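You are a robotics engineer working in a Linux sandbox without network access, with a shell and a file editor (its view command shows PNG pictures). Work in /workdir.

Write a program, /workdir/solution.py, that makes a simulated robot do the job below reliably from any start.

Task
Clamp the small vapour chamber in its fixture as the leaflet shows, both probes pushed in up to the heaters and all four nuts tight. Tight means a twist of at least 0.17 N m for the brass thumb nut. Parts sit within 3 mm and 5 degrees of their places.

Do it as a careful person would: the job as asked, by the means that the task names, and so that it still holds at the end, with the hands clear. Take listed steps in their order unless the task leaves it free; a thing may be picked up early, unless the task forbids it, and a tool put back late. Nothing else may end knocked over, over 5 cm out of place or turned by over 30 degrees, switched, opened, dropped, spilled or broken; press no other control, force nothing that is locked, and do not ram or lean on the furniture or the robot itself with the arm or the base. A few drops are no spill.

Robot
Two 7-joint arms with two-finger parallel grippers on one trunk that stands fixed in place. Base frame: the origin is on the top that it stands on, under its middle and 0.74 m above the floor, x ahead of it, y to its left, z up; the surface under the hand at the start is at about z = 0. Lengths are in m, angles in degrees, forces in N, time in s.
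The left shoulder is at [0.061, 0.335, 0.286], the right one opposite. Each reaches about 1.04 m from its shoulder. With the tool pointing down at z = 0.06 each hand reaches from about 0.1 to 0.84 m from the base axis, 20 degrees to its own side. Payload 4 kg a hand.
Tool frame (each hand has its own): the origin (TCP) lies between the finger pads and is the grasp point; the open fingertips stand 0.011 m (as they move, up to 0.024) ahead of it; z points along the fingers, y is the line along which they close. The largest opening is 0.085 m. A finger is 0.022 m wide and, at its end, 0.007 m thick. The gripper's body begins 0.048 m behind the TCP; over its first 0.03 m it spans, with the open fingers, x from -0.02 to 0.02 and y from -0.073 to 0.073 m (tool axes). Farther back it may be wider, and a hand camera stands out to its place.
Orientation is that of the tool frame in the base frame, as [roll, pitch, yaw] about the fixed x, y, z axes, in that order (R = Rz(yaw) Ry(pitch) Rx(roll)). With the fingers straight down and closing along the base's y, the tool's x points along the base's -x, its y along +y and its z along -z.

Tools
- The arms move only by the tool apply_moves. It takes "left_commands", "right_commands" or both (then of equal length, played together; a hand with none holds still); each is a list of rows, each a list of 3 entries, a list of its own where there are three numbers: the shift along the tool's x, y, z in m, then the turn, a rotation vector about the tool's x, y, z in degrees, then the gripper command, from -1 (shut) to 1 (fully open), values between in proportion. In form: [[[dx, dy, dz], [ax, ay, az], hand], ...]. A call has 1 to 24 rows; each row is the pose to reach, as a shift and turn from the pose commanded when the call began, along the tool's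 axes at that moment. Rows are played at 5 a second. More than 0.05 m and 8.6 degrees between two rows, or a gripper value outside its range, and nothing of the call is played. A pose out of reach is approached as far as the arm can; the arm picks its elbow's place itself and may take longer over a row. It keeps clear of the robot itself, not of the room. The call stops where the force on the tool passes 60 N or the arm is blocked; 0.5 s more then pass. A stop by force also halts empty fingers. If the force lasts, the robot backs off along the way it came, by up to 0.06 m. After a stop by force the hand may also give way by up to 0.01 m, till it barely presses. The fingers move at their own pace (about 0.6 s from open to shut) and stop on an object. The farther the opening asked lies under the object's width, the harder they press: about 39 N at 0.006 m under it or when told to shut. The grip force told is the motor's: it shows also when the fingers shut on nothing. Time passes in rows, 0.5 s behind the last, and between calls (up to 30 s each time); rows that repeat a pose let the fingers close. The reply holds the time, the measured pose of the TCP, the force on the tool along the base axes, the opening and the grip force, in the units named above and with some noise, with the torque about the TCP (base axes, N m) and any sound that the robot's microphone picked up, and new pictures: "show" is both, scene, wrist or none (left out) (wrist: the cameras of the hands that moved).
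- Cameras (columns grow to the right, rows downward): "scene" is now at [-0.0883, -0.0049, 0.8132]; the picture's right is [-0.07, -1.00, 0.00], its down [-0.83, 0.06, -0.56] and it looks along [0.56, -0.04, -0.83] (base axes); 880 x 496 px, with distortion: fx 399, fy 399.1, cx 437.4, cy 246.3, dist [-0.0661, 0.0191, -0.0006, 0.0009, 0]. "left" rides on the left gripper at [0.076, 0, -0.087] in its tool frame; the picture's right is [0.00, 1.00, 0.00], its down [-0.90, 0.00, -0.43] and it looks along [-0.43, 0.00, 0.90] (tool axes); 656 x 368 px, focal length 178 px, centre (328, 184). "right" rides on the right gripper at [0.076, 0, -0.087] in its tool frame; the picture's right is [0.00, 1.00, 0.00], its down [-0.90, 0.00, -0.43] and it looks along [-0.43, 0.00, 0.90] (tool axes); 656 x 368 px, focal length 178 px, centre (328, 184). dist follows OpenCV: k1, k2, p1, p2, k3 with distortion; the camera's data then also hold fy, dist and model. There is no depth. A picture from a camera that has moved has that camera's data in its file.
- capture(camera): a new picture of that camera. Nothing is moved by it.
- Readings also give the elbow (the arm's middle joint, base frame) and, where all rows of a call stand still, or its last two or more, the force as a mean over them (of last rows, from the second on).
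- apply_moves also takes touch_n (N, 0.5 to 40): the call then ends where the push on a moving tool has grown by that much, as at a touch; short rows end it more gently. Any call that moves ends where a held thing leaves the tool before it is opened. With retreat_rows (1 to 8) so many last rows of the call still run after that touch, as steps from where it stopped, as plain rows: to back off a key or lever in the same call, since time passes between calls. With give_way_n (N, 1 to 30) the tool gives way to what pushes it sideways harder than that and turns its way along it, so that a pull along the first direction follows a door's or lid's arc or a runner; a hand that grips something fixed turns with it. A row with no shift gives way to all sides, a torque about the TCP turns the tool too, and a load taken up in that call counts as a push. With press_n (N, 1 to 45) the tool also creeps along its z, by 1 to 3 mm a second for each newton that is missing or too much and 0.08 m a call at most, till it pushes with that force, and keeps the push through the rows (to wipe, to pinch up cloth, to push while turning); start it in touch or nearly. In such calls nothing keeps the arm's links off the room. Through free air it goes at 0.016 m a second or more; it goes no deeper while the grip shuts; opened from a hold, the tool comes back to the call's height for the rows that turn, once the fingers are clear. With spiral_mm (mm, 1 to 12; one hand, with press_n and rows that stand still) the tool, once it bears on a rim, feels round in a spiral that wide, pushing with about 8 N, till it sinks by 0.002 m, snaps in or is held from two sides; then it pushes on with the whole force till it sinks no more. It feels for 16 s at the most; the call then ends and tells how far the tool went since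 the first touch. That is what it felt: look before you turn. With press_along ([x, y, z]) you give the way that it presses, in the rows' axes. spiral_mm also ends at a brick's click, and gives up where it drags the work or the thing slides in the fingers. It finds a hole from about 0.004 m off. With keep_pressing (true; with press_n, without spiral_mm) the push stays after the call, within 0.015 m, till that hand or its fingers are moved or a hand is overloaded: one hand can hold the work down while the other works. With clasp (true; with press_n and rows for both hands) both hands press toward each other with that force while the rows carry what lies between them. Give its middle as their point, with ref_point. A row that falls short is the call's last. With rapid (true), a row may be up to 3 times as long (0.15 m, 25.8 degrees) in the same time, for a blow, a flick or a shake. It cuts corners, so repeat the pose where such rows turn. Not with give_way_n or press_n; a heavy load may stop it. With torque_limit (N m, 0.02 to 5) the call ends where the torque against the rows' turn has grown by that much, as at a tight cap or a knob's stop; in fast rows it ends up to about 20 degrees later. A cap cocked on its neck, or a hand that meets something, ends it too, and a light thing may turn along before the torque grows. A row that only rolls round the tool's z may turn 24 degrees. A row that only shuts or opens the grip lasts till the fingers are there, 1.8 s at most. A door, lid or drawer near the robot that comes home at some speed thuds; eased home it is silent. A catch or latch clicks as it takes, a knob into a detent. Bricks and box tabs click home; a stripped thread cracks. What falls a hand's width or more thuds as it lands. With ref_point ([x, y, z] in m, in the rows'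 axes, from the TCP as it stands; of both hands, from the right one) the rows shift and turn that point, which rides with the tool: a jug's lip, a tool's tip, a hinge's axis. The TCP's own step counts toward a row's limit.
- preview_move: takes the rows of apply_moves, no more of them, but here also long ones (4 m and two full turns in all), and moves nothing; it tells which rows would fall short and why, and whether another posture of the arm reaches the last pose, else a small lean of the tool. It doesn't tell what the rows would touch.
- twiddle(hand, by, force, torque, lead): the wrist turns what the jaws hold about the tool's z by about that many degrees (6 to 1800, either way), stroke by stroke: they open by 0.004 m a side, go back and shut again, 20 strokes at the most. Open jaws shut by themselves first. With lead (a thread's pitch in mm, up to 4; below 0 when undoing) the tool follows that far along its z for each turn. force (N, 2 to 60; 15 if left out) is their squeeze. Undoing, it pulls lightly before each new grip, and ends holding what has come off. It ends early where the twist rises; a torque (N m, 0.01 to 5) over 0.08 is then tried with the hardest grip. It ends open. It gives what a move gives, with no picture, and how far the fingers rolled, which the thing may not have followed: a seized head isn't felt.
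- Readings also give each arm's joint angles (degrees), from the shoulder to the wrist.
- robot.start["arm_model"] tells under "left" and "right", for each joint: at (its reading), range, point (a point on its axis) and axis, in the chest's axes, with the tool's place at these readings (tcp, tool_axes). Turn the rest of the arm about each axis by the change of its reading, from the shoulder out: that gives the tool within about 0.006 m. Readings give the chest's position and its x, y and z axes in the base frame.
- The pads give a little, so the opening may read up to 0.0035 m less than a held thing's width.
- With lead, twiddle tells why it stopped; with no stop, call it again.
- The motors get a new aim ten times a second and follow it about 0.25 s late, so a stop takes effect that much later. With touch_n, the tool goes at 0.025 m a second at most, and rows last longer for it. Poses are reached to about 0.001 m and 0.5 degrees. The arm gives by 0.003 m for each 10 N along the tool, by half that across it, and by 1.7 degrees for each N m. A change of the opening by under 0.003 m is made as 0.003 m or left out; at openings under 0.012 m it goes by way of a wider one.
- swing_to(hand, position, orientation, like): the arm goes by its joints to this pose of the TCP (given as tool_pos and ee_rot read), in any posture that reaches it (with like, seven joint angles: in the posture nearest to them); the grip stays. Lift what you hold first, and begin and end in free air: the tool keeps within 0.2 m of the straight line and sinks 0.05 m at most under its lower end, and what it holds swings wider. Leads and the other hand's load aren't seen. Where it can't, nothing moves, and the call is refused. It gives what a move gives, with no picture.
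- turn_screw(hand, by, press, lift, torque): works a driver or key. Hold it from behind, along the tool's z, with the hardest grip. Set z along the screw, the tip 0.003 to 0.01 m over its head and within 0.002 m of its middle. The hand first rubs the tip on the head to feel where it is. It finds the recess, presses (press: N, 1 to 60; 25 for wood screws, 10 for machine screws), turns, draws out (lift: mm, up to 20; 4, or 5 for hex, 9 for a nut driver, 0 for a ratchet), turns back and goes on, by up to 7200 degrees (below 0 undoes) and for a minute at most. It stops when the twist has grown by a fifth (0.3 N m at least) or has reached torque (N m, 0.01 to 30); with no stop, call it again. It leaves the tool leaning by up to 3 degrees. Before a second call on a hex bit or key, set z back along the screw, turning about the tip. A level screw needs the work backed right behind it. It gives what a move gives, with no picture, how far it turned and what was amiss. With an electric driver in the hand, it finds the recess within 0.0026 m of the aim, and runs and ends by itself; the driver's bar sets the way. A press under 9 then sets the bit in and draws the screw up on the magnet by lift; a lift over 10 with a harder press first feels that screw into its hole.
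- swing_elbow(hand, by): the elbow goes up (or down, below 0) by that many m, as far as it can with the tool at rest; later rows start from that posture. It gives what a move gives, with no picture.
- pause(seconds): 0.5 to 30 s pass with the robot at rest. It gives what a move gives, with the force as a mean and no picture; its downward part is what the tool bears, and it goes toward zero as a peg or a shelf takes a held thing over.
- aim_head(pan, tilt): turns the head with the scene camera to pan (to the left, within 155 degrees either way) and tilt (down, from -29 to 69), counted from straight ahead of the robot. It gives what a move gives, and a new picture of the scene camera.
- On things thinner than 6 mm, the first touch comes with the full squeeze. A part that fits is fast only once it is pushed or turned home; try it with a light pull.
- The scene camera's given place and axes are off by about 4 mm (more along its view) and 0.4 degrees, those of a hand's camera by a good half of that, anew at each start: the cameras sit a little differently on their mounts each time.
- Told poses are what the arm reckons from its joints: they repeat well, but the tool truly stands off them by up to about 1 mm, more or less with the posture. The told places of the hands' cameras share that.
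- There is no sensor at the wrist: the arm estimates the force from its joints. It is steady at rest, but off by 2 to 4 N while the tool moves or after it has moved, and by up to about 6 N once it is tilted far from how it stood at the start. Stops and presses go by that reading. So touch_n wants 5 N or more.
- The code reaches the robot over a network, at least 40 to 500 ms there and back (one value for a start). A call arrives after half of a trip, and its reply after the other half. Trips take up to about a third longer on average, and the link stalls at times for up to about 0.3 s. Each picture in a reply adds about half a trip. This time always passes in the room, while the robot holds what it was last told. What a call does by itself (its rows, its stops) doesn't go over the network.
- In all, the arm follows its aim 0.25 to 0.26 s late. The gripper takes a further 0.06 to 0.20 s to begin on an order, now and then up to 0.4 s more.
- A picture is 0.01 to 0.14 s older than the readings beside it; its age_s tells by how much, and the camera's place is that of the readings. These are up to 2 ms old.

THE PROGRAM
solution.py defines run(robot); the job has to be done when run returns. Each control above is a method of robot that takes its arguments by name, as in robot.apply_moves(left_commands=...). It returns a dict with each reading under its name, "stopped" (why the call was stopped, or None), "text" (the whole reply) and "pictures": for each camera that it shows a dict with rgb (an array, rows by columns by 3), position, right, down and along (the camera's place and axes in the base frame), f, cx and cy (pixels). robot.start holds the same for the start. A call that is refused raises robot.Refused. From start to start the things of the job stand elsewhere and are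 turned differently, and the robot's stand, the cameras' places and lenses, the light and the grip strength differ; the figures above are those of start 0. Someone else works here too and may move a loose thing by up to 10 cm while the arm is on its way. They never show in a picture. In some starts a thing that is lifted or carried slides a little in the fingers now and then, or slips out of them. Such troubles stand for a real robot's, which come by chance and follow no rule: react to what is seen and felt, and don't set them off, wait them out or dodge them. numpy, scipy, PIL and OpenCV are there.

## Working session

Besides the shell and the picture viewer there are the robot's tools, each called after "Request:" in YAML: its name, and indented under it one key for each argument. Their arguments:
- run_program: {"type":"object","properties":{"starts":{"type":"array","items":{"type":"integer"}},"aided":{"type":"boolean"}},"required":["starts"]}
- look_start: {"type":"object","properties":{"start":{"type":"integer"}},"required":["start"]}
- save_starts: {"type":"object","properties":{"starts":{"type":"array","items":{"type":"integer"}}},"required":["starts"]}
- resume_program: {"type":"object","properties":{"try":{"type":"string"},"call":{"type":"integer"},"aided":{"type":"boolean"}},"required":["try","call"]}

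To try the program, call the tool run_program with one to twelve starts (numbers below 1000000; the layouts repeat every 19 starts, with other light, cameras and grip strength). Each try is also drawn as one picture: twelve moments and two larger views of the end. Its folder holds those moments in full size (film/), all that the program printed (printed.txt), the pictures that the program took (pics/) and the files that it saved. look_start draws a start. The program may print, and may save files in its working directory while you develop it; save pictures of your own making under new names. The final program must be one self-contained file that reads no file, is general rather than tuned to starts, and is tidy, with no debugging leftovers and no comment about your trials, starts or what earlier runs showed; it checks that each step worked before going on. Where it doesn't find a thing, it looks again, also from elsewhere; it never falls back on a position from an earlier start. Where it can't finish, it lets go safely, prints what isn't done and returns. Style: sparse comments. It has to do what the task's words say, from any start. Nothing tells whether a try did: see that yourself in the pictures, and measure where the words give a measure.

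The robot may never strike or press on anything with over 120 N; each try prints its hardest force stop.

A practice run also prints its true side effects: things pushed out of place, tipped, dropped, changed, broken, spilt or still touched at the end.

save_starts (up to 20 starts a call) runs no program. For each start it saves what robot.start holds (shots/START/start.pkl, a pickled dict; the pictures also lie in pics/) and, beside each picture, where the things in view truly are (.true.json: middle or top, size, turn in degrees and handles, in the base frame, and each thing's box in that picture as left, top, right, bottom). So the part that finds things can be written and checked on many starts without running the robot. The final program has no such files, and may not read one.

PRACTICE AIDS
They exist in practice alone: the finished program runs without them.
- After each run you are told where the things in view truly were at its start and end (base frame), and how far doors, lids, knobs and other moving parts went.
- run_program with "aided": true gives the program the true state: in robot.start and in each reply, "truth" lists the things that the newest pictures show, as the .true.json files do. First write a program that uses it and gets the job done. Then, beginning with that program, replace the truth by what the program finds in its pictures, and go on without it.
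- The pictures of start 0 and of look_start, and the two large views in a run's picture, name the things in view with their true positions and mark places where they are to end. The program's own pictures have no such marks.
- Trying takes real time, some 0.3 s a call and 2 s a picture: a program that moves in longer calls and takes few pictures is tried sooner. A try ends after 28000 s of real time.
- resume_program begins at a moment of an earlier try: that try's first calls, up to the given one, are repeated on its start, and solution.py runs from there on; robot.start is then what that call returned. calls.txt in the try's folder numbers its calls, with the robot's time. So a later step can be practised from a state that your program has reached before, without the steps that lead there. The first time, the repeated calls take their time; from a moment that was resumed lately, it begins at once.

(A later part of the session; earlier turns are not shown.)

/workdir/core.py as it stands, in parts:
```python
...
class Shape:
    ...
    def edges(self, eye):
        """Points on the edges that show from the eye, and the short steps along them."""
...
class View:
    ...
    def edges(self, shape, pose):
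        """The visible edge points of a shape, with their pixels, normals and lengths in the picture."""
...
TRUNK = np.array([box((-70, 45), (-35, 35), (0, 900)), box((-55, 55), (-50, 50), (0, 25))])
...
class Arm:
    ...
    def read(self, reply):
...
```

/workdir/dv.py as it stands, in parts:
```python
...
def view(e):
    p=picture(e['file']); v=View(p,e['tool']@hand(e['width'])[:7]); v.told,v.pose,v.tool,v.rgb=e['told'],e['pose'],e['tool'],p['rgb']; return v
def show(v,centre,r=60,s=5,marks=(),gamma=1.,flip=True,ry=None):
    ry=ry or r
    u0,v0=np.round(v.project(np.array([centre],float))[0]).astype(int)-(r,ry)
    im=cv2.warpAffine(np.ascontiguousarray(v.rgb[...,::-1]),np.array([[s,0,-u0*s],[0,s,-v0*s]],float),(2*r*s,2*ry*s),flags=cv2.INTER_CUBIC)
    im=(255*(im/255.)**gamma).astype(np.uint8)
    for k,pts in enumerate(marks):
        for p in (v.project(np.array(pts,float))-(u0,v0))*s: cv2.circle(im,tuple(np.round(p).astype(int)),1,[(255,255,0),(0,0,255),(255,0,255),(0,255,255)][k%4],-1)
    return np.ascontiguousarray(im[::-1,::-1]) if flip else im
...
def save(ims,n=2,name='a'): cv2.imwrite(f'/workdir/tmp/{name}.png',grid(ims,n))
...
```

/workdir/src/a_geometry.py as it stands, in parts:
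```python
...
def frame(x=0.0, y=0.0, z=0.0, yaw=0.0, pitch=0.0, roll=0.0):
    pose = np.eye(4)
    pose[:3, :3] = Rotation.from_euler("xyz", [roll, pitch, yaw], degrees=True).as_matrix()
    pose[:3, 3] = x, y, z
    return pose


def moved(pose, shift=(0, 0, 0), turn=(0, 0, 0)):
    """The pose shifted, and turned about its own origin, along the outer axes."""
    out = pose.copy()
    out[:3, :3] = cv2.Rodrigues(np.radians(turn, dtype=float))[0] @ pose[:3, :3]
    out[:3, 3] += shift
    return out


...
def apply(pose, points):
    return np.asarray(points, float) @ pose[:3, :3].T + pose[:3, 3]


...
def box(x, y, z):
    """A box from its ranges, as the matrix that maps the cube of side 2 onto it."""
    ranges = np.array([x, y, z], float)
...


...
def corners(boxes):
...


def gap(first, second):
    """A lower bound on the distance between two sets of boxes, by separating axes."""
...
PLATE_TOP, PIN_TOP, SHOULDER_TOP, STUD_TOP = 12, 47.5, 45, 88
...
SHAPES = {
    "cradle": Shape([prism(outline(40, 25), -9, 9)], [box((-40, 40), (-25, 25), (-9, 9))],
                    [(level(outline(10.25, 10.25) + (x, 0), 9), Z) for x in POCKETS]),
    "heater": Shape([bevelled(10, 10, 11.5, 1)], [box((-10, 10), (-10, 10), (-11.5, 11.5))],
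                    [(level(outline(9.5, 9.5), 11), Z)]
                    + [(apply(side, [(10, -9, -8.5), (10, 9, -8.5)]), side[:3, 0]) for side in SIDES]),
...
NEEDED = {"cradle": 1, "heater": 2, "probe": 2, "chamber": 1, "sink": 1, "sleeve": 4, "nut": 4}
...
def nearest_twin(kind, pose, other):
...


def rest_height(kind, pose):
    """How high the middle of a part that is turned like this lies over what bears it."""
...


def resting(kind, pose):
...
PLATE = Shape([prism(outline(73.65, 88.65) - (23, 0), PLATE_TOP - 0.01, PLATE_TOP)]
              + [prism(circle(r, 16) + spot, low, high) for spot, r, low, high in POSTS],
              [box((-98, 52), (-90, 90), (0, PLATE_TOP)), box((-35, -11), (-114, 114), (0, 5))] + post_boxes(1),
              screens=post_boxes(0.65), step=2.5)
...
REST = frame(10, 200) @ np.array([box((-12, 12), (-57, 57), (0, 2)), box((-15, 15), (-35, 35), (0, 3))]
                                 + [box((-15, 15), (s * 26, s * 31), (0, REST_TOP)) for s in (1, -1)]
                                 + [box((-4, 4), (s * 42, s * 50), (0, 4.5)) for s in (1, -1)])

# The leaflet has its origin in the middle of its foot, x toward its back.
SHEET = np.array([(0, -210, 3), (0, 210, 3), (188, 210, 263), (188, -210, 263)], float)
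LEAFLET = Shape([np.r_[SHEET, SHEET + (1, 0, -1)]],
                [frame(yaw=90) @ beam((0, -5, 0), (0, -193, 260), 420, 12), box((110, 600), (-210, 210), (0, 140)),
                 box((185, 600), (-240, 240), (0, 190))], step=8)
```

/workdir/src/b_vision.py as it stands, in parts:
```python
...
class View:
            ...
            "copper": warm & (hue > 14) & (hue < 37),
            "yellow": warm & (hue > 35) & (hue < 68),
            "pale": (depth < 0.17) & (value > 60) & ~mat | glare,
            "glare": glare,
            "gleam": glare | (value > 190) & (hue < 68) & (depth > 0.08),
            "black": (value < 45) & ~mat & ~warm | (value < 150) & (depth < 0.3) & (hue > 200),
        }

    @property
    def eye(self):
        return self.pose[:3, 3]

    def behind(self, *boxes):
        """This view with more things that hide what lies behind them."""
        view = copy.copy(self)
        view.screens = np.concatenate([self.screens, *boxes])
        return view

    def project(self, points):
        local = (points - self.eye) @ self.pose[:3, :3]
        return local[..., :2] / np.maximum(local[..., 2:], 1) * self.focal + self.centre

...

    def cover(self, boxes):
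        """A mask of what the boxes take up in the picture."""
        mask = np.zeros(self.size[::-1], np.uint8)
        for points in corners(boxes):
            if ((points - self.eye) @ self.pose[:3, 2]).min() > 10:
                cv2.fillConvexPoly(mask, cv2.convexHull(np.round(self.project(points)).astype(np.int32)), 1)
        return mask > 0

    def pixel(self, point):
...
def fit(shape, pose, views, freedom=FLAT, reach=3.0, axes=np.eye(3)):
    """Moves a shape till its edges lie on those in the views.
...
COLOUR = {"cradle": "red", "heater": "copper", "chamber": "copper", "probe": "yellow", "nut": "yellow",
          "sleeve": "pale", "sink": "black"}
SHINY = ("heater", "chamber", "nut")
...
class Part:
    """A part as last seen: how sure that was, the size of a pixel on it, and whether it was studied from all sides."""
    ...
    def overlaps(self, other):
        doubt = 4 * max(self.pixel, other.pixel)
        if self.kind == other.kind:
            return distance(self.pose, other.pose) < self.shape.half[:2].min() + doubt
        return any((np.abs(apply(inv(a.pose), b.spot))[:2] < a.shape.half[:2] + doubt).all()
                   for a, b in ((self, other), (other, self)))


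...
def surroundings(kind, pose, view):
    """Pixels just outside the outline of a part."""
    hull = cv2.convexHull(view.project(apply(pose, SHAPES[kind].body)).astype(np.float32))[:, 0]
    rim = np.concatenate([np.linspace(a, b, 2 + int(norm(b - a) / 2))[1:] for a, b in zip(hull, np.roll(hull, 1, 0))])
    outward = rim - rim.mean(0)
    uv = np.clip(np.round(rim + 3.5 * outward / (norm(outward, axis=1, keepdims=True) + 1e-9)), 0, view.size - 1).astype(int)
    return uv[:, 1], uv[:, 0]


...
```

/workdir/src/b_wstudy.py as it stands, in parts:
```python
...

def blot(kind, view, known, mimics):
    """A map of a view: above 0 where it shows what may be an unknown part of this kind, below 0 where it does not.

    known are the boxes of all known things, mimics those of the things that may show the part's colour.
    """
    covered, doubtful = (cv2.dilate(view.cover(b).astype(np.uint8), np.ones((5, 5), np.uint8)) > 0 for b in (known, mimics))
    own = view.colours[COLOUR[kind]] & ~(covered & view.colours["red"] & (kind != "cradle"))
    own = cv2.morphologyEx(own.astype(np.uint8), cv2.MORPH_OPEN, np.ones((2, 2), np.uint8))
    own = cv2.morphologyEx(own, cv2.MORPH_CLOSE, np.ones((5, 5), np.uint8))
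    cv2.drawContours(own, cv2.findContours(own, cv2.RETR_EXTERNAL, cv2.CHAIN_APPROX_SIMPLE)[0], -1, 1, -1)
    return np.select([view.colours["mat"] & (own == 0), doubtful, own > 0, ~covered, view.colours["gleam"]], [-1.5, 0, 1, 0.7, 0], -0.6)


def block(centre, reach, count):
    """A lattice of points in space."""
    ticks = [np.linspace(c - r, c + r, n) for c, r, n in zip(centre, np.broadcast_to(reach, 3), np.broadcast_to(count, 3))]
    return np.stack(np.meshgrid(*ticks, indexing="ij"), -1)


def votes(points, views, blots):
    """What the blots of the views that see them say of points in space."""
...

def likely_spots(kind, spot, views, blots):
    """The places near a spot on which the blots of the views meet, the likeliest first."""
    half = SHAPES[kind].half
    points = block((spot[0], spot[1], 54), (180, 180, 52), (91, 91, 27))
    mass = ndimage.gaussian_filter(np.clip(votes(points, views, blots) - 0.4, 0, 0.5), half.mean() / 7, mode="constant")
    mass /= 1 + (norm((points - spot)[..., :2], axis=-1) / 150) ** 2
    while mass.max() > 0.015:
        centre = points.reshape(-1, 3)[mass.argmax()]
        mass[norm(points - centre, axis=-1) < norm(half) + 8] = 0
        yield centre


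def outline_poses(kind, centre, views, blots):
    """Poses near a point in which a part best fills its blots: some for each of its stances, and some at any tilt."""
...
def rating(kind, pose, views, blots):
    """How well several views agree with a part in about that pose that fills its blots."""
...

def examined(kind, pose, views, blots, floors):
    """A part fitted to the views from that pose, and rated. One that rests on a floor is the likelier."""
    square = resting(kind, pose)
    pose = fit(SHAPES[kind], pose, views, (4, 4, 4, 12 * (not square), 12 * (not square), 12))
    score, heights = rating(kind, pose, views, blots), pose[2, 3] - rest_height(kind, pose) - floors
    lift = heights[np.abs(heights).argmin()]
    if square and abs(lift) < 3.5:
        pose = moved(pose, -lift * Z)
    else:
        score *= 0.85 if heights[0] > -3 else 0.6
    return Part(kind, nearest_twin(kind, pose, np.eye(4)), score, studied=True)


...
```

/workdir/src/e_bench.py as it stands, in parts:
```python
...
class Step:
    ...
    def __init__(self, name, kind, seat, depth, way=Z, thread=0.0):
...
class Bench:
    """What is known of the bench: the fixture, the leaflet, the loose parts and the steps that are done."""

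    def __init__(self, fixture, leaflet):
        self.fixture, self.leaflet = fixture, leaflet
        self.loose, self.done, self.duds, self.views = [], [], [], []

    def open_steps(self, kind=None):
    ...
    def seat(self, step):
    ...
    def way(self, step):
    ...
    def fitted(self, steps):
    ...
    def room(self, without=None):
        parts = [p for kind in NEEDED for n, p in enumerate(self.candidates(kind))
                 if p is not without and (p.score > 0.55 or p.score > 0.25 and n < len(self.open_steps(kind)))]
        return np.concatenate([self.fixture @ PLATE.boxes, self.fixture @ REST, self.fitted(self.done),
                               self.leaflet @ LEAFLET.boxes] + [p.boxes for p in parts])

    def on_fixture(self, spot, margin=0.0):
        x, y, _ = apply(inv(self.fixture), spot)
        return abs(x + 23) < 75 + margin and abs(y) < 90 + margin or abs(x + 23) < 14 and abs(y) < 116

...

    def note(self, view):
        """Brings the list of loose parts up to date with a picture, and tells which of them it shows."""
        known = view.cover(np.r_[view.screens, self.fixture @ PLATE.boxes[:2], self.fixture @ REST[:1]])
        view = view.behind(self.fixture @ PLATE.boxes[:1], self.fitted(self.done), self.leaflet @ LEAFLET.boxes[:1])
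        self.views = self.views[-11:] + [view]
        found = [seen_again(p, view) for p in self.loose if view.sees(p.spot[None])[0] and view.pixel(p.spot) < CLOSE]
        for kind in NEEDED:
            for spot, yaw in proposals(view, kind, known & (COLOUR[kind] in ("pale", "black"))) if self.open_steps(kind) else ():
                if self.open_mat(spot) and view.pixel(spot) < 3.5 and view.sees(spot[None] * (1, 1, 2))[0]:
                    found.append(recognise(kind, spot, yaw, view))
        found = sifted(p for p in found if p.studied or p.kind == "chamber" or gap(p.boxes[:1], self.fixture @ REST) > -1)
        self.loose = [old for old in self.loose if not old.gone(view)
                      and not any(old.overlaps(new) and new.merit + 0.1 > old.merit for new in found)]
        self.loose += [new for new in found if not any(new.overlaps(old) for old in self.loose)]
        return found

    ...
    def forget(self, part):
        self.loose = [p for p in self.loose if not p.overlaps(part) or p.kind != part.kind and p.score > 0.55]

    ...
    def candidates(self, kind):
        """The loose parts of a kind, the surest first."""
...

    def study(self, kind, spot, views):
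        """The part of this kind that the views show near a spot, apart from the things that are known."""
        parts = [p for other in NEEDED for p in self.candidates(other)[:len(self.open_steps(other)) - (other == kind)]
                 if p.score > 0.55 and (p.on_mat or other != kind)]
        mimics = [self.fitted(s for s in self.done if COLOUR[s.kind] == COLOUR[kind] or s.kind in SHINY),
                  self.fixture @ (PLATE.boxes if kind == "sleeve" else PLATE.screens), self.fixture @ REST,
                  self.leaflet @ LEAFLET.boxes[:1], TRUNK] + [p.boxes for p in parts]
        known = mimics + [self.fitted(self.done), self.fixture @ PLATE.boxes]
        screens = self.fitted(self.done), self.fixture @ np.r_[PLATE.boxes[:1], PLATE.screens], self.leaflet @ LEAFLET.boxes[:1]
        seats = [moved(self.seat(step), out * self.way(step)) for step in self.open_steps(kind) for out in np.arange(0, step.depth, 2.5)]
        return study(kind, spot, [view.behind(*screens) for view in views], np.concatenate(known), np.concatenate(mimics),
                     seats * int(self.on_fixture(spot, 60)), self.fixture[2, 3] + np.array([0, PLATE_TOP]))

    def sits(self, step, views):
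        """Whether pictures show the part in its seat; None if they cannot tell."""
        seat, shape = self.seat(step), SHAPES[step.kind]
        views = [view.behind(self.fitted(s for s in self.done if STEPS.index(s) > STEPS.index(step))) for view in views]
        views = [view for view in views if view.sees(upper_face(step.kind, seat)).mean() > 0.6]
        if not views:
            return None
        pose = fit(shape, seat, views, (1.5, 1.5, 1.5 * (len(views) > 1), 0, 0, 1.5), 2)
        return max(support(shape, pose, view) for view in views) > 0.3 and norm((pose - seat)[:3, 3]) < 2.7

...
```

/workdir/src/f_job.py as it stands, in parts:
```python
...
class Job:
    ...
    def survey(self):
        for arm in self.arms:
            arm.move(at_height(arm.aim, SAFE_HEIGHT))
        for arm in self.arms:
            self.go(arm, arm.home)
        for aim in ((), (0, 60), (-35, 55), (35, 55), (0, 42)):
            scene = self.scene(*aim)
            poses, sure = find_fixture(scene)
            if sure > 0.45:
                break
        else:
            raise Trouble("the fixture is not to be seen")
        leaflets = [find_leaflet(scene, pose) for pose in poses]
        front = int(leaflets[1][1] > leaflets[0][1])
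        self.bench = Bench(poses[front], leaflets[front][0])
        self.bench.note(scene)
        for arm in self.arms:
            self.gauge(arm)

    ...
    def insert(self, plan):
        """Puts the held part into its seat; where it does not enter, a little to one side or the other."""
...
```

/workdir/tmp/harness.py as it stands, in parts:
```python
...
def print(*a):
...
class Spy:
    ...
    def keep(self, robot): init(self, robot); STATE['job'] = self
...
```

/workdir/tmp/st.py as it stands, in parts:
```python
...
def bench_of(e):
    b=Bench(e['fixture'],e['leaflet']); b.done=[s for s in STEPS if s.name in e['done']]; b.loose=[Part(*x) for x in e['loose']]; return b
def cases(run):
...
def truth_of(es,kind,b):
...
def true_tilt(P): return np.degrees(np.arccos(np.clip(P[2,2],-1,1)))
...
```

View /workdir/tmp/a.png

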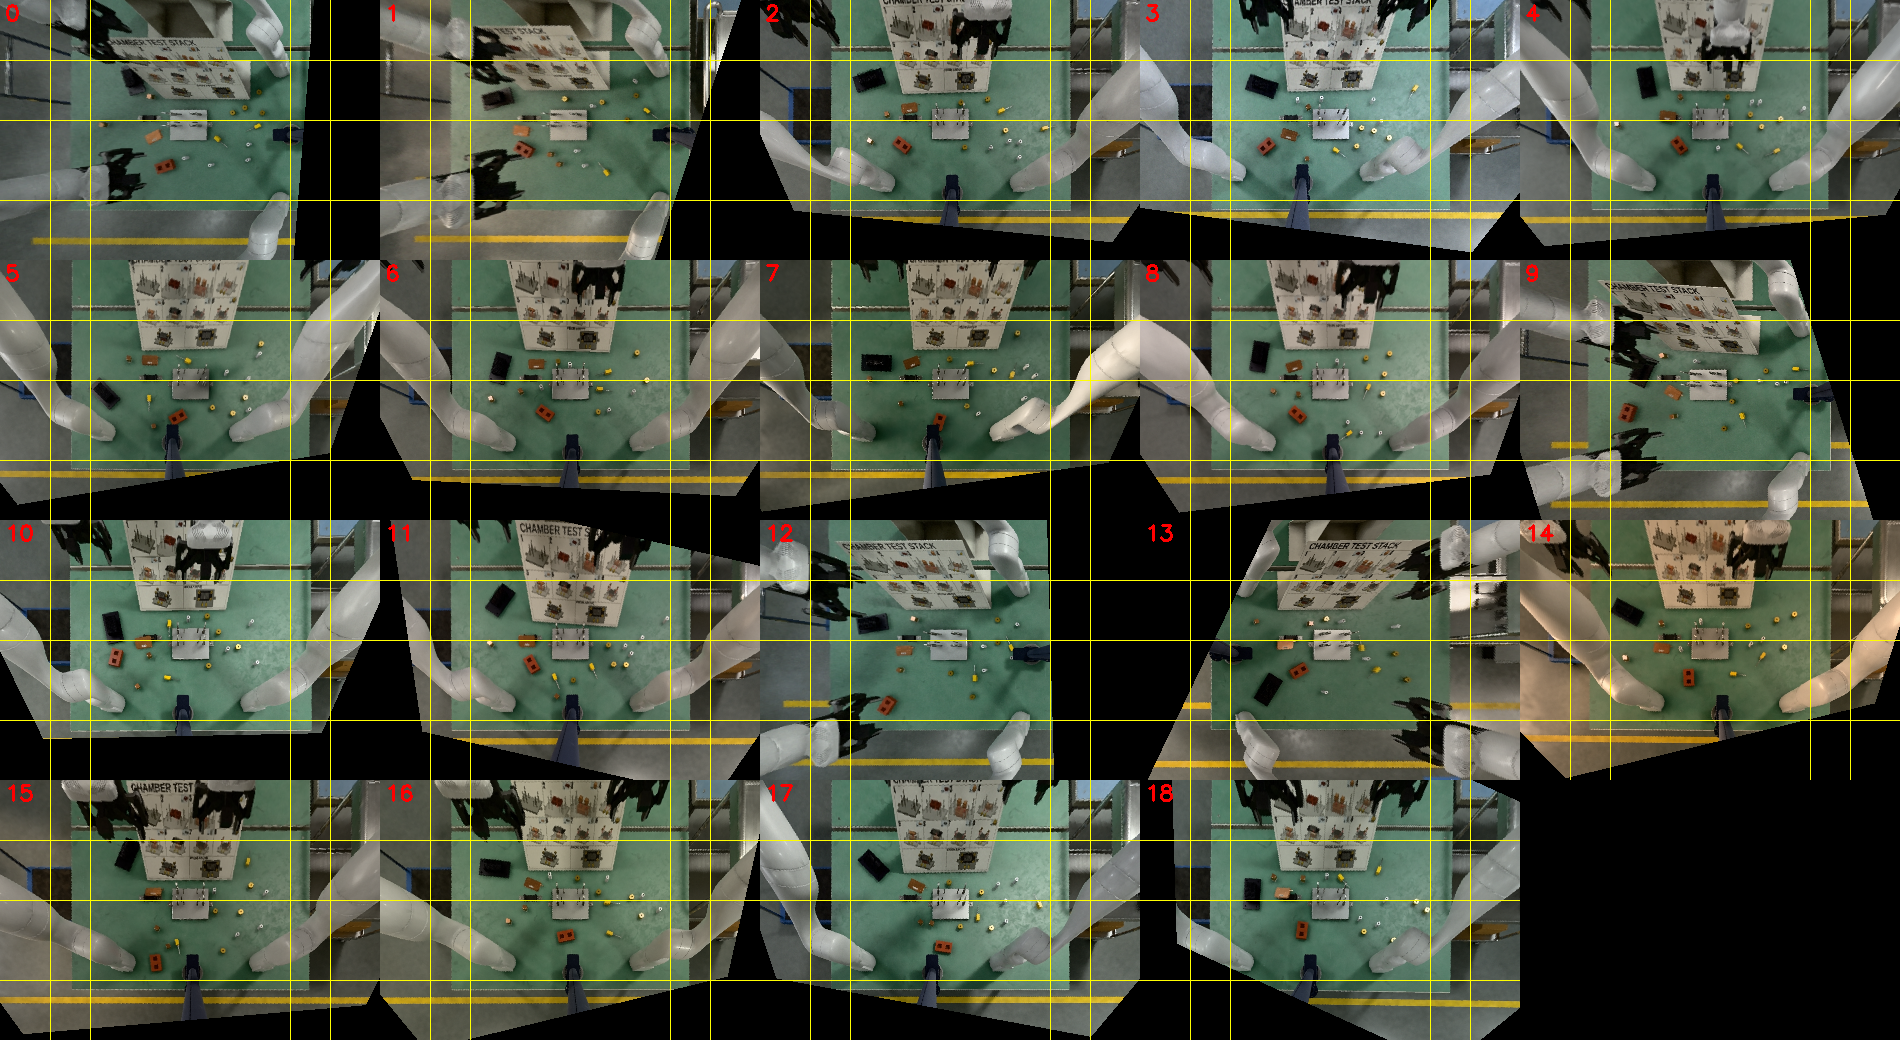

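```bash
cd /workdir && cp -r src tmp/src_v4
python3 - <<'E'
import re
def sub(f,a,b):
    s=open(f).read(); assert s.count(a)==1,(f,a,s.count(a)); open(f,'w').write(s.replace(a,b))
g='src/a_geometry.py'
sub(g,"# The leaflet has its origin","""# The bench ends this far to either side of the fixture, and other things may stand next to it.
BENCH_EDGE = 600
BESIDE = np.array([box((-600, 900), (s * BENCH_EDGE, s * 1200), (0, 210)) for s in (1, -1)])

# The leaflet has its origin""")
v='src/b_vision.py'
sub(v,'''    def cover(self, boxes):
        """A mask of what the boxes take up in the picture."""
        mask = np.zeros(self.size[::-1], np.uint8)
        for points in corners(boxes):
            if ((points - self.eye) @ self.pose[:3, 2]).min() > 10:
                cv2.fillConvexPoly(mask, cv2.convexHull(np.round(self.project(points)).astype(np.int32)), 1)
        return mask > 0
''','''    def cover(self, boxes, labels=1):
        """A map of what the boxes take up in the picture, with the label of the topmost."""
        picture = np.zeros(self.size[::-1], np.uint8)
        for points, label in sorted(zip(corners(boxes), np.broadcast_to(labels, len(boxes))), key=lambda b: b[0][:, 2].max()):
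            if ((points - self.eye) @ self.pose[:3, 2]).min() > 10:
                cv2.fillConvexPoly(picture, cv2.convexHull(np.round(self.project(points)).astype(np.int32)), int(label))
        return picture
''')
sub(v,'''    @property
    def on_mat(self):''','''    @property
    def sure(self):
        return self.studied or self.score > 0.55

    @property
    def on_mat(self):''')
sub(v,'''        return any((np.abs(apply(inv(a.pose), b.spot))''','''        if self.studied or other.studied:
            return gap(self.boxes[:1], other.boxes[:1]) < -3
        return any((np.abs(apply(inv(a.pose), b.spot))''')
sub(v,'''    hull = cv2.convexHull(view.project(apply(pose, SHAPES[kind].body)).astype(np.float32))[:, 0]
''','''    points = np.concatenate([SHAPES[kind].body, *corners(SHAPES[kind].screens)])
    hull = cv2.convexHull(view.project(apply(pose, points)).astype(np.float32))[:, 0]
''')
s='src/b_wstudy.py'
t=open(s).read()
a=t.index('def blot('); b=t.index('def block(')
t=t[:a]+'''UNLIKE, ALIKE = 1, 2


def blot(kind, view, known):
    """A map of a view: above 0 where it shows what may be an unknown part of this kind, below 0 where it does not.

    known is a map of the known things: UNLIKE the part in colour, or ALIKE.
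    """
    covered, doubtful = (cv2.dilate((known >= k).astype(np.uint8), np.ones((5, 5), np.uint8)) > 0 for k in (UNLIKE, ALIKE))
    own = view.colours[COLOUR[kind]] & ~(covered & view.colours["red"] & (kind != "cradle"))
    own = cv2.morphologyEx(own.astype(np.uint8), cv2.MORPH_OPEN, np.ones((2, 2), np.uint8))
    own = cv2.morphologyEx(own, cv2.MORPH_CLOSE, np.ones((5, 5), np.uint8))
    cv2.drawContours(own, cv2.findContours(own, cv2.RETR_EXTERNAL, cv2.CHAIN_APPROX_SIMPLE)[0], -1, 1, -1)
    return np.select([view.colours["mat"] & (own == 0), doubtful, own > 0, ~covered, view.colours["gleam"]], [-1.5, 0, 1, 0.7, 0], -0.6)


'''+t[b:]
t=t.replace('''def likely_spots(kind, spot, views, blots):''','''def likely_spots(kind, spot, views, blots, ground):''')
t=t.replace('''    mass = ndimage.gaussian_filter(np.clip(votes(points, views, blots) - 0.4, 0, 0.5), half.mean() / 7, mode="constant")
''','''    possible = points[..., 2] < ground(points[:, :, :1]) + 1.5 * norm(half)
    mass = ndimage.gaussian_filter(np.clip(votes(points, views, blots) - 0.4, 0, 0.5) * possible, half.mean() / 7, mode="constant")
''')
a=t.index('def examined(')
t=t[:a]+'''def examined(kind, pose, views, blots, things):
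    """A part fitted to the views from that pose, and rated. One that rests on one of the things is the likelier."""
    square = resting(kind, pose)
    pose = fit(SHAPES[kind], pose, views, (4, 4, 4, 12 * (not square), 12 * (not square), 12))
    score, boxes = rating(kind, pose, views, blots), pose @ SHAPES[kind].boxes
    under = things[(np.abs(apply_each(inv(things), pose[:3, 3]))[:, :2] < 1).all(1)]
    heights = pose[2, 3] - rest_height(kind, pose) - corners(under)[..., 2].max(1)
    lift = min(heights, key=abs, default=np.inf)
    if square and abs(lift) < 3.5:
        pose = moved(pose, -lift * Z)
    else:
        score *= 0.85 if -6 < gap(boxes, things) < 4 else 0.5
    return Part(kind, nearest_twin(kind, pose, np.eye(4)), score, studied=True)


def study(kind, spot, views, blots, seats, things, ground):
    """Finds a part near a spot, however it lies, from several views.

    seats are poses that it may have slid into, things what it may lie on; ground tells how high those reach.
    """
    seated = [fit(SHAPES[kind], pose, views, (0.7, 0.7, 1, 1, 1, 1), 2) for pose in seats]
    parts = [Part(kind, pose, rating(kind, pose, views, blots), studied=True) for pose in seated]
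    parts = [part for part in parts if part.score > 0.42]
    for centre in itertools.islice(likely_spots(kind, spot, views, blots, ground), 4):
        parts += [examined(kind, pose, views, blots, things) for pose in outline_poses(kind, centre, views, blots)]
        if max(part.score for part in parts) > 0.6:
            break
    return max(parts, key=lambda part: part.score, default=None)
'''
t=t.replace("(np.abs(apply_each(inv(things), pose[:3, 3]))[:, :2] < 1).all(1)","(np.abs(inv(things) @ pose[:, 3])[:, :2] < 1).all(1)")
open(s,'w').write(t)

e='src/e_bench.py'
sub(e,'''    def __init__(self, fixture, leaflet):
        self.fixture, self.leaflet = fixture, leaflet
''','''    def __init__(self, fixture, leaflet, columns):
        self.fixture, self.leaflet, self.columns = fixture, leaflet, columns
''')
sub(e,'''        parts = [p for kind in NEEDED for n, p in enumerate(self.candidates(kind))
                 if p is not without and (p.score > 0.55 or p.score > 0.25 and n < len(self.open_steps(kind)))]
        return np.concatenate([self.fixture @ PLATE.boxes, self.fixture @ REST, self.fitted(self.done),
''','''        parts = [p for kind in NEEDED for n, p in enumerate(self.candidates(kind))
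                 if p is not without and (p.sure or p.score > 0.25 and n < len(self.open_steps(kind)))]
        return np.concatenate([self.fixture @ np.r_[PLATE.boxes, REST, BESIDE], self.fitted(self.done),
''')
t=open(e).read()
a=t.index('    def on_fixture('); b=t.index('    def note(')
t=t[:a]+'''    def on_fixture(self, spots, margin=0.0):
        x, y, _ = np.moveaxis(np.abs(apply(inv(self.fixture @ frame(-23)), spots)), -1, 0)
        return (x < 75 + margin) & (y < 90 + margin) | (x < 14) & (y < 116)

    def on_bench(self, spots):
        """Whether spots lie on the bench, before the leaflet and clear of the robot."""
        x, y, _ = np.moveaxis(apply(inv(self.leaflet), spots), -1, 0)
        behind = (x > 210) | (x > 20) & (abs(y) < 205)
        x, y, _ = np.moveaxis(apply(inv(self.fixture), spots), -1, 0)
        apart = norm(spots[..., None, :2] - self.columns, axis=-1).min(-1)
        return ~behind & (x > -440) & (abs(y) < BENCH_EDGE - 15) & (apart > 62)

    def open_mat(self, spot):
        return self.on_bench(spot) and not self.on_fixture(spot)

    def ground(self, spots):
        """How high the things reach that a part at these spots may lie on."""
        return np.select([self.on_fixture(spots, 20), self.on_bench(spots)], [STUD_TOP, 20], -np.inf)

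'''+t[b:]
t=t.replace("known = view.cover(np.r_[view.screens, self.fixture @ PLATE.boxes[:2], self.fixture @ REST[:1]])","known = view.cover(np.r_[view.screens, self.fixture @ PLATE.boxes[:2], self.fixture @ REST[:1]]) > 0")
t=t.replace("if not p.overlaps(part) or p.kind != part.kind and p.score > 0.55]","if not p.overlaps(part) or p.kind != part.kind and p.sure]")
a=t.index('    def study('); b=t.index('    def sits(')
t=t[:a]+'''    def study(self, kind, spot, views):
        """The part of this kind that the views show near a spot, apart from the things that are known."""
        parts = [p for other in NEEDED for p in self.candidates(other)[:len(self.open_steps(other)) - (other == kind)]
                 if p.sure and (other != kind or p.on_mat and norm(p.spot - spot) > 15)]
        things = [(p.boxes, p.kind) for p in parts] + [(self.fitted([step]), step.kind) for step in self.done]
        things = [(boxes, COLOUR[other] == COLOUR[kind] or other in SHINY) for boxes, other in things]
        things += [(self.fixture @ PLATE.boxes[:2], kind == "sleeve"), (self.fixture @ np.r_[PLATE.screens, REST], True),
                   (self.leaflet @ LEAFLET.boxes[:1], True), (TRUNK, True)]
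        boxes = np.concatenate([boxes for boxes, _ in things])
        labels = np.concatenate([[ALIKE if alike else UNLIKE] * len(boxes) for boxes, alike in things])
        screens = self.fitted(self.done), self.fixture @ np.r_[PLATE.boxes[:1], PLATE.screens], self.leaflet @ LEAFLET.boxes[:1]
        views = [view.behind(*screens) for view in views]
        seats = [moved(self.seat(step), out * self.way(step)) for step in self.open_steps(kind) for out in np.arange(0, step.depth, 2.5)]
        return study(kind, spot, views, [blot(kind, view, view.cover(boxes, labels)) for view in views],
                     seats * int(self.on_fixture(spot, 60)), np.r_[boxes, self.fixture[None] @ box((-900, 900), (-900, 900), (-50, 0))], self.ground)

'''+t[b:]
open(e,'w').write(t)
j='src/f_job.py'
sub(j,"Bench(poses[front], leaflets[front][0])","Bench(poses[front], leaflets[front][0], [(0, 0)] + [arm.shoulder[:2] for arm in self.arms])")
sub('tmp/st.py',"Bench(e['fixture'],e['leaflet'])","Bench(e['fixture'],e['leaflet'],[(0,0),(61,335),(61,-335)])")
E
sh build.sh; cat > tmp/st2.py <<'E'
"""study on all logged cases where a true stray is within 170 of the spot (or N=no truth sample); parallel"""
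import sys; sys.path.insert(0,"/workdir"); sys.path.insert(0,"/workdir/tmp")
from st import *
from multiprocessing import Pool
def one(a):
    run,n,es,kind,spot=a
    b=bench_of(es[-1]); vs=[view(e) for e in es]; t0=time.process_time(); p=b.study(kind,spot,vs)
    T=[x for x in truth_of(es,kind,b)]; T.sort(key=lambda x:norm(np.array(x[1]['centre'])*1e3-(p.spot if p else spot)))
    msg=f'{run[:3]}_{run.split("start")[1]}:{n} {kind} '+(f's{p.score:.2f} F{apply(inv(b.fixture),centre(p)).round()} t{true_tilt(p.pose):.0f}' if p else 'NONE')
    bad=p is not None and p.score>.25
    if T:
        t=T[0][1]; c=np.array(t['centre'])*1e3; msg+=f" | F{apply(inv(b.fixture),c).round()} t{t['tilt']}"; bad=True
        if p:
            dt=abs(true_tilt(p.pose)-t['tilt']); dt=min(dt,abs(180-true_tilt(p.pose)-t['tilt'])) if kind=='sleeve' else dt*(kind!='probe')
            bad=norm(centre(p)-c)>(10 if kind=='sink' else 3.5) or dt>12 or p.score<.27
    return bad,msg+' BAD'*bool(bad)
if __name__=='__main__':
    jobs=[]; verbose='-v' in sys.argv
    for a in [a for a in sys.argv[1:] if a[0]!='-']:
        run,_,ns=a.partition(':'); seen=collections.Counter()
        for n,es,kind,spot in cases(run):
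            if ns and str(n) not in ns.split(','): continue
            b=bench_of(es[-1])
            if not b.on_bench(spot): continue
            T=[x for x in truth_of(es,kind,b) if norm((np.array(x[1]['centre'])*1e3-spot)[:2])<170]
            key=(kind,tuple(np.round(T[0][1]['centre'],2)) if T else None); seen[key]+=1
            if seen[key]<=4 or ns: jobs.append((run,n,es,kind,spot))
    with Pool(2) as pool: R=pool.map(one,jobs,1)
    for bad,msg in R:
        if bad or verbose: print(msg)
    print(sum(b for b,_ in R),'bad of',len(R))
E
OMP_NUM_THREADS=1 timeout 560 python3 tmp/st2.py 018_start2 018_start5 018_start6 018_start7 018_start11
```

```text
018_2:296 sink s0.26 F[-12. 112.  21.] t180 | F[  3. 114.  63.] t40 BAD
018_2:305 sink s0.36 F[  0. 101.  42.] t137 | F[  3. 114.  63.] t40 BAD
018_2:315 sink s0.33 F[-14.  88.  21.] t180 | F[  3. 114.  63.] t40 BAD
018_2:324 sink s0.25 F[-6. 97. 16.] t180 | F[  3. 114.  63.] t40 BAD
018_2:475 sink s0.00 F[-353.  302.   31.] t0 | F[  3. 115.  62.] t40 BAD
018_2:489 sink s0.16 F[ 13. 181.  79.] t50 | F[  3. 114.  63.] t40 BAD
018_2:510 sink NONE | F[  3. 114.  63.] t40 BAD
018_2:525 sink s0.06 F[ 154. -145.   72.] t110 | F[  3. 115.  62.] t40 BAD
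018_2:684 sleeve s0.08 F[145. -20.  38.] t89 | F[-115. -179.    7.] t90 BAD
018_2:693 sleeve s0.04 F[149.  61.  50.] t90 | F[-115. -179.    7.] t90 BAD
018_2:835 sleeve s0.67 F[ -22. -181.   14.] t15 BAD
018_2:1150 nut NONE | F[-1023.  -126.  -728.] t90 BAD
018_2:1177 nut s0.10 F[ 164. -104.   53.] t121 | F[-1023.  -126.  -728.] t90 BAD
018_2:1232 nut s0.09 F[162. -46.  54.] t122 | F[-1023.  -126.  -728.] t90 BAD
018_2:1241 nut s0.09 F[161. -43.  52.] t127 | F[-1023.  -126.  -728.] t90 BAD
018_5:112 heater s0.33 F[  0. -19.  42.] t0 | F[ -0. -17.  38.] t58 BAD
018_5:124 heater s0.26 F[  1. -20.  42.] t0 | F[ -0. -17.  38.] t58 BAD
018_5:136 heater s0.29 F[  1. -19.  42.] t0 | F[ -0. -17.  38.] t58 BAD
018_5:202 heater s0.23 F[ -0. -19.  42.] t0 | F[ -0. -17.  38.] t58 BAD
018_5:221 heater s0.19 F[-313.  402.   12.] t180 | F[  0. -18.  38.] t58 BAD
018_5:247 heater s0.20 F[192. 244.  15.] t142 | F[  0. -18.  38.] t58 BAD
018_5:276 heater s0.00 F[-331. -225.   30.] t180 | F[ -0. -17.  38.] t58 BAD
018_5:322 heater s0.21 F[ 200. -184.   24.] t139 | F[  0. -18.  38.] t58 BAD
018_6:77 heater s0.35 F[ 2. 25. 42.] t21 | F[ 0. 22. 39.] t51 BAD
018_6:90 heater s0.43 F[ 1. 24. 42.] t31 | F[ 0. 22. 39.] t51 BAD
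018_6:104 heater s0.25 F[ 0. 23. 41.] t44 | F[ 0. 22. 39.] t51 BAD
018_6:564 sink s0.22 F[-15. 108.  21.] t180 | F[-12. 117.  56.] t37 BAD
018_6:631 sink s0.29 F[ -5. 100.  16.] t180 | F[-12. 117.  56.] t37 BAD
018_6:651 sink s0.18 F[-10. 113.  16.] t180 | F[-12. 117.  56.] t37 BAD
018_6:664 sink s0.19 F[-22. 165.  56.] t24 | F[-12. 117.  56.] t37 BAD
018_6:675 sink s0.04 F[ -75. -539.   62.] t36 | F[-12. 117.  56.] t37 BAD
018_6:689 sink s0.04 F[ 158. -166.   61.] t113 | F[-12. 117.  56.] t37 BAD
018_6:1303 sleeve s0.05 F[153. -32.  38.] t90 | F[-3. 67. 61.] t90 BAD
018_6:1449 sleeve s0.18 F[  72. -215.   17.] t90 | F[  70. -211.   13.] t0 BAD
018_6:1505 sleeve s0.07 F[166.  88.  44.] t47 | F[-3. 67. 61.] t90 BAD
018_6:1538 sleeve s0.08 F[ 155. -151.   39.] t83 | F[-3. 67. 61.] t90 BAD
018_6:1647 sleeve s0.11 F[172. 213.  44.] t71 | F[-3. 67. 61.] t90 BAD
018_6:1684 sleeve s0.16 F[359. 495.   8.] t90 | F[-3. 67. 61.] t90 BAD
018_7:295 chamber s0.27 F[31. 25. 48.] t0 | F[30. 15. 48.] t29 BAD
018_11:167 heater s0.44 F[-51.   1.  22.] t90 | F[-52.  -1.  24.] t0 BAD
40 bad of 83
```

```bash
cd /workdir && cat > tmp/bl.py <<'E'
"""bl.py RUN:n ... draws views, blots and the studied pose"""
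import sys; sys.path.insert(0,"/workdir"); sys.path.insert(0,"/workdir/tmp")
from st import *
import core
ims=[]; keep={}
plain=core.study
def spy(kind,spot,views,blots,*a): keep['b']=blots; return plain(kind,spot,views,blots,*a)
core.study=spy
for a in sys.argv[1:]:
    run,_,ns=a.partition(':')
    for n,es,kind,spot in cases(run):
        if str(n) not in ns.split(','): continue
        b=bench_of(es[-1]); vs=[view(e) for e in es]; p=b.study(kind,spot,vs); c=p.spot if p else spot
        print(n,kind,p and (round(p.score,2),apply(inv(b.fixture),c).round(),round(true_tilt(p.pose))))
        R=int(max(40,1.5*norm(SHAPES[kind].half))); S=250; row=[]
        for v,bl in zip(vs,keep['b']):
            row.append(cv2.resize(show(v,c,R,max(1,S//2//R),[v.edges(p.shape,p.pose)[0][::2]] if p else []),(S,S)))
        for v,bl in zip(vs,keep['b']):
            w=copy.copy(v); w.rgb=np.stack([np.clip(bl,0,1)*255,(bl==0)*90+np.clip(bl,0,1)*200*(bl==1),np.clip(-bl,0,1.5)*120],-1).astype(np.uint8)
            row.append(cv2.resize(show(w,c,R,max(1,S//2//R)),(S,S)))
        ims+=row+[row[0]*0]*(6-len(row))
save(ims,6)
E
python3 tmp/bl.py 018_start5:247,221,112 018_start6:1449 018_start2:296
```

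```text
112 heater (np.float64(0.33), array([  0., -19.,  42.]), 0)
221 heater (np.float64(0.19), array([-313.,  402.,   12.]), 180)
247 heater (np.float64(0.2), array([192., 244.,  15.]), 142)
1449 sleeve (np.float64(0.18), array([  72., -215.,   17.]), 90)
296 sink (np.float64(0.26), array([-12., 112.,  33.]), 180)
```

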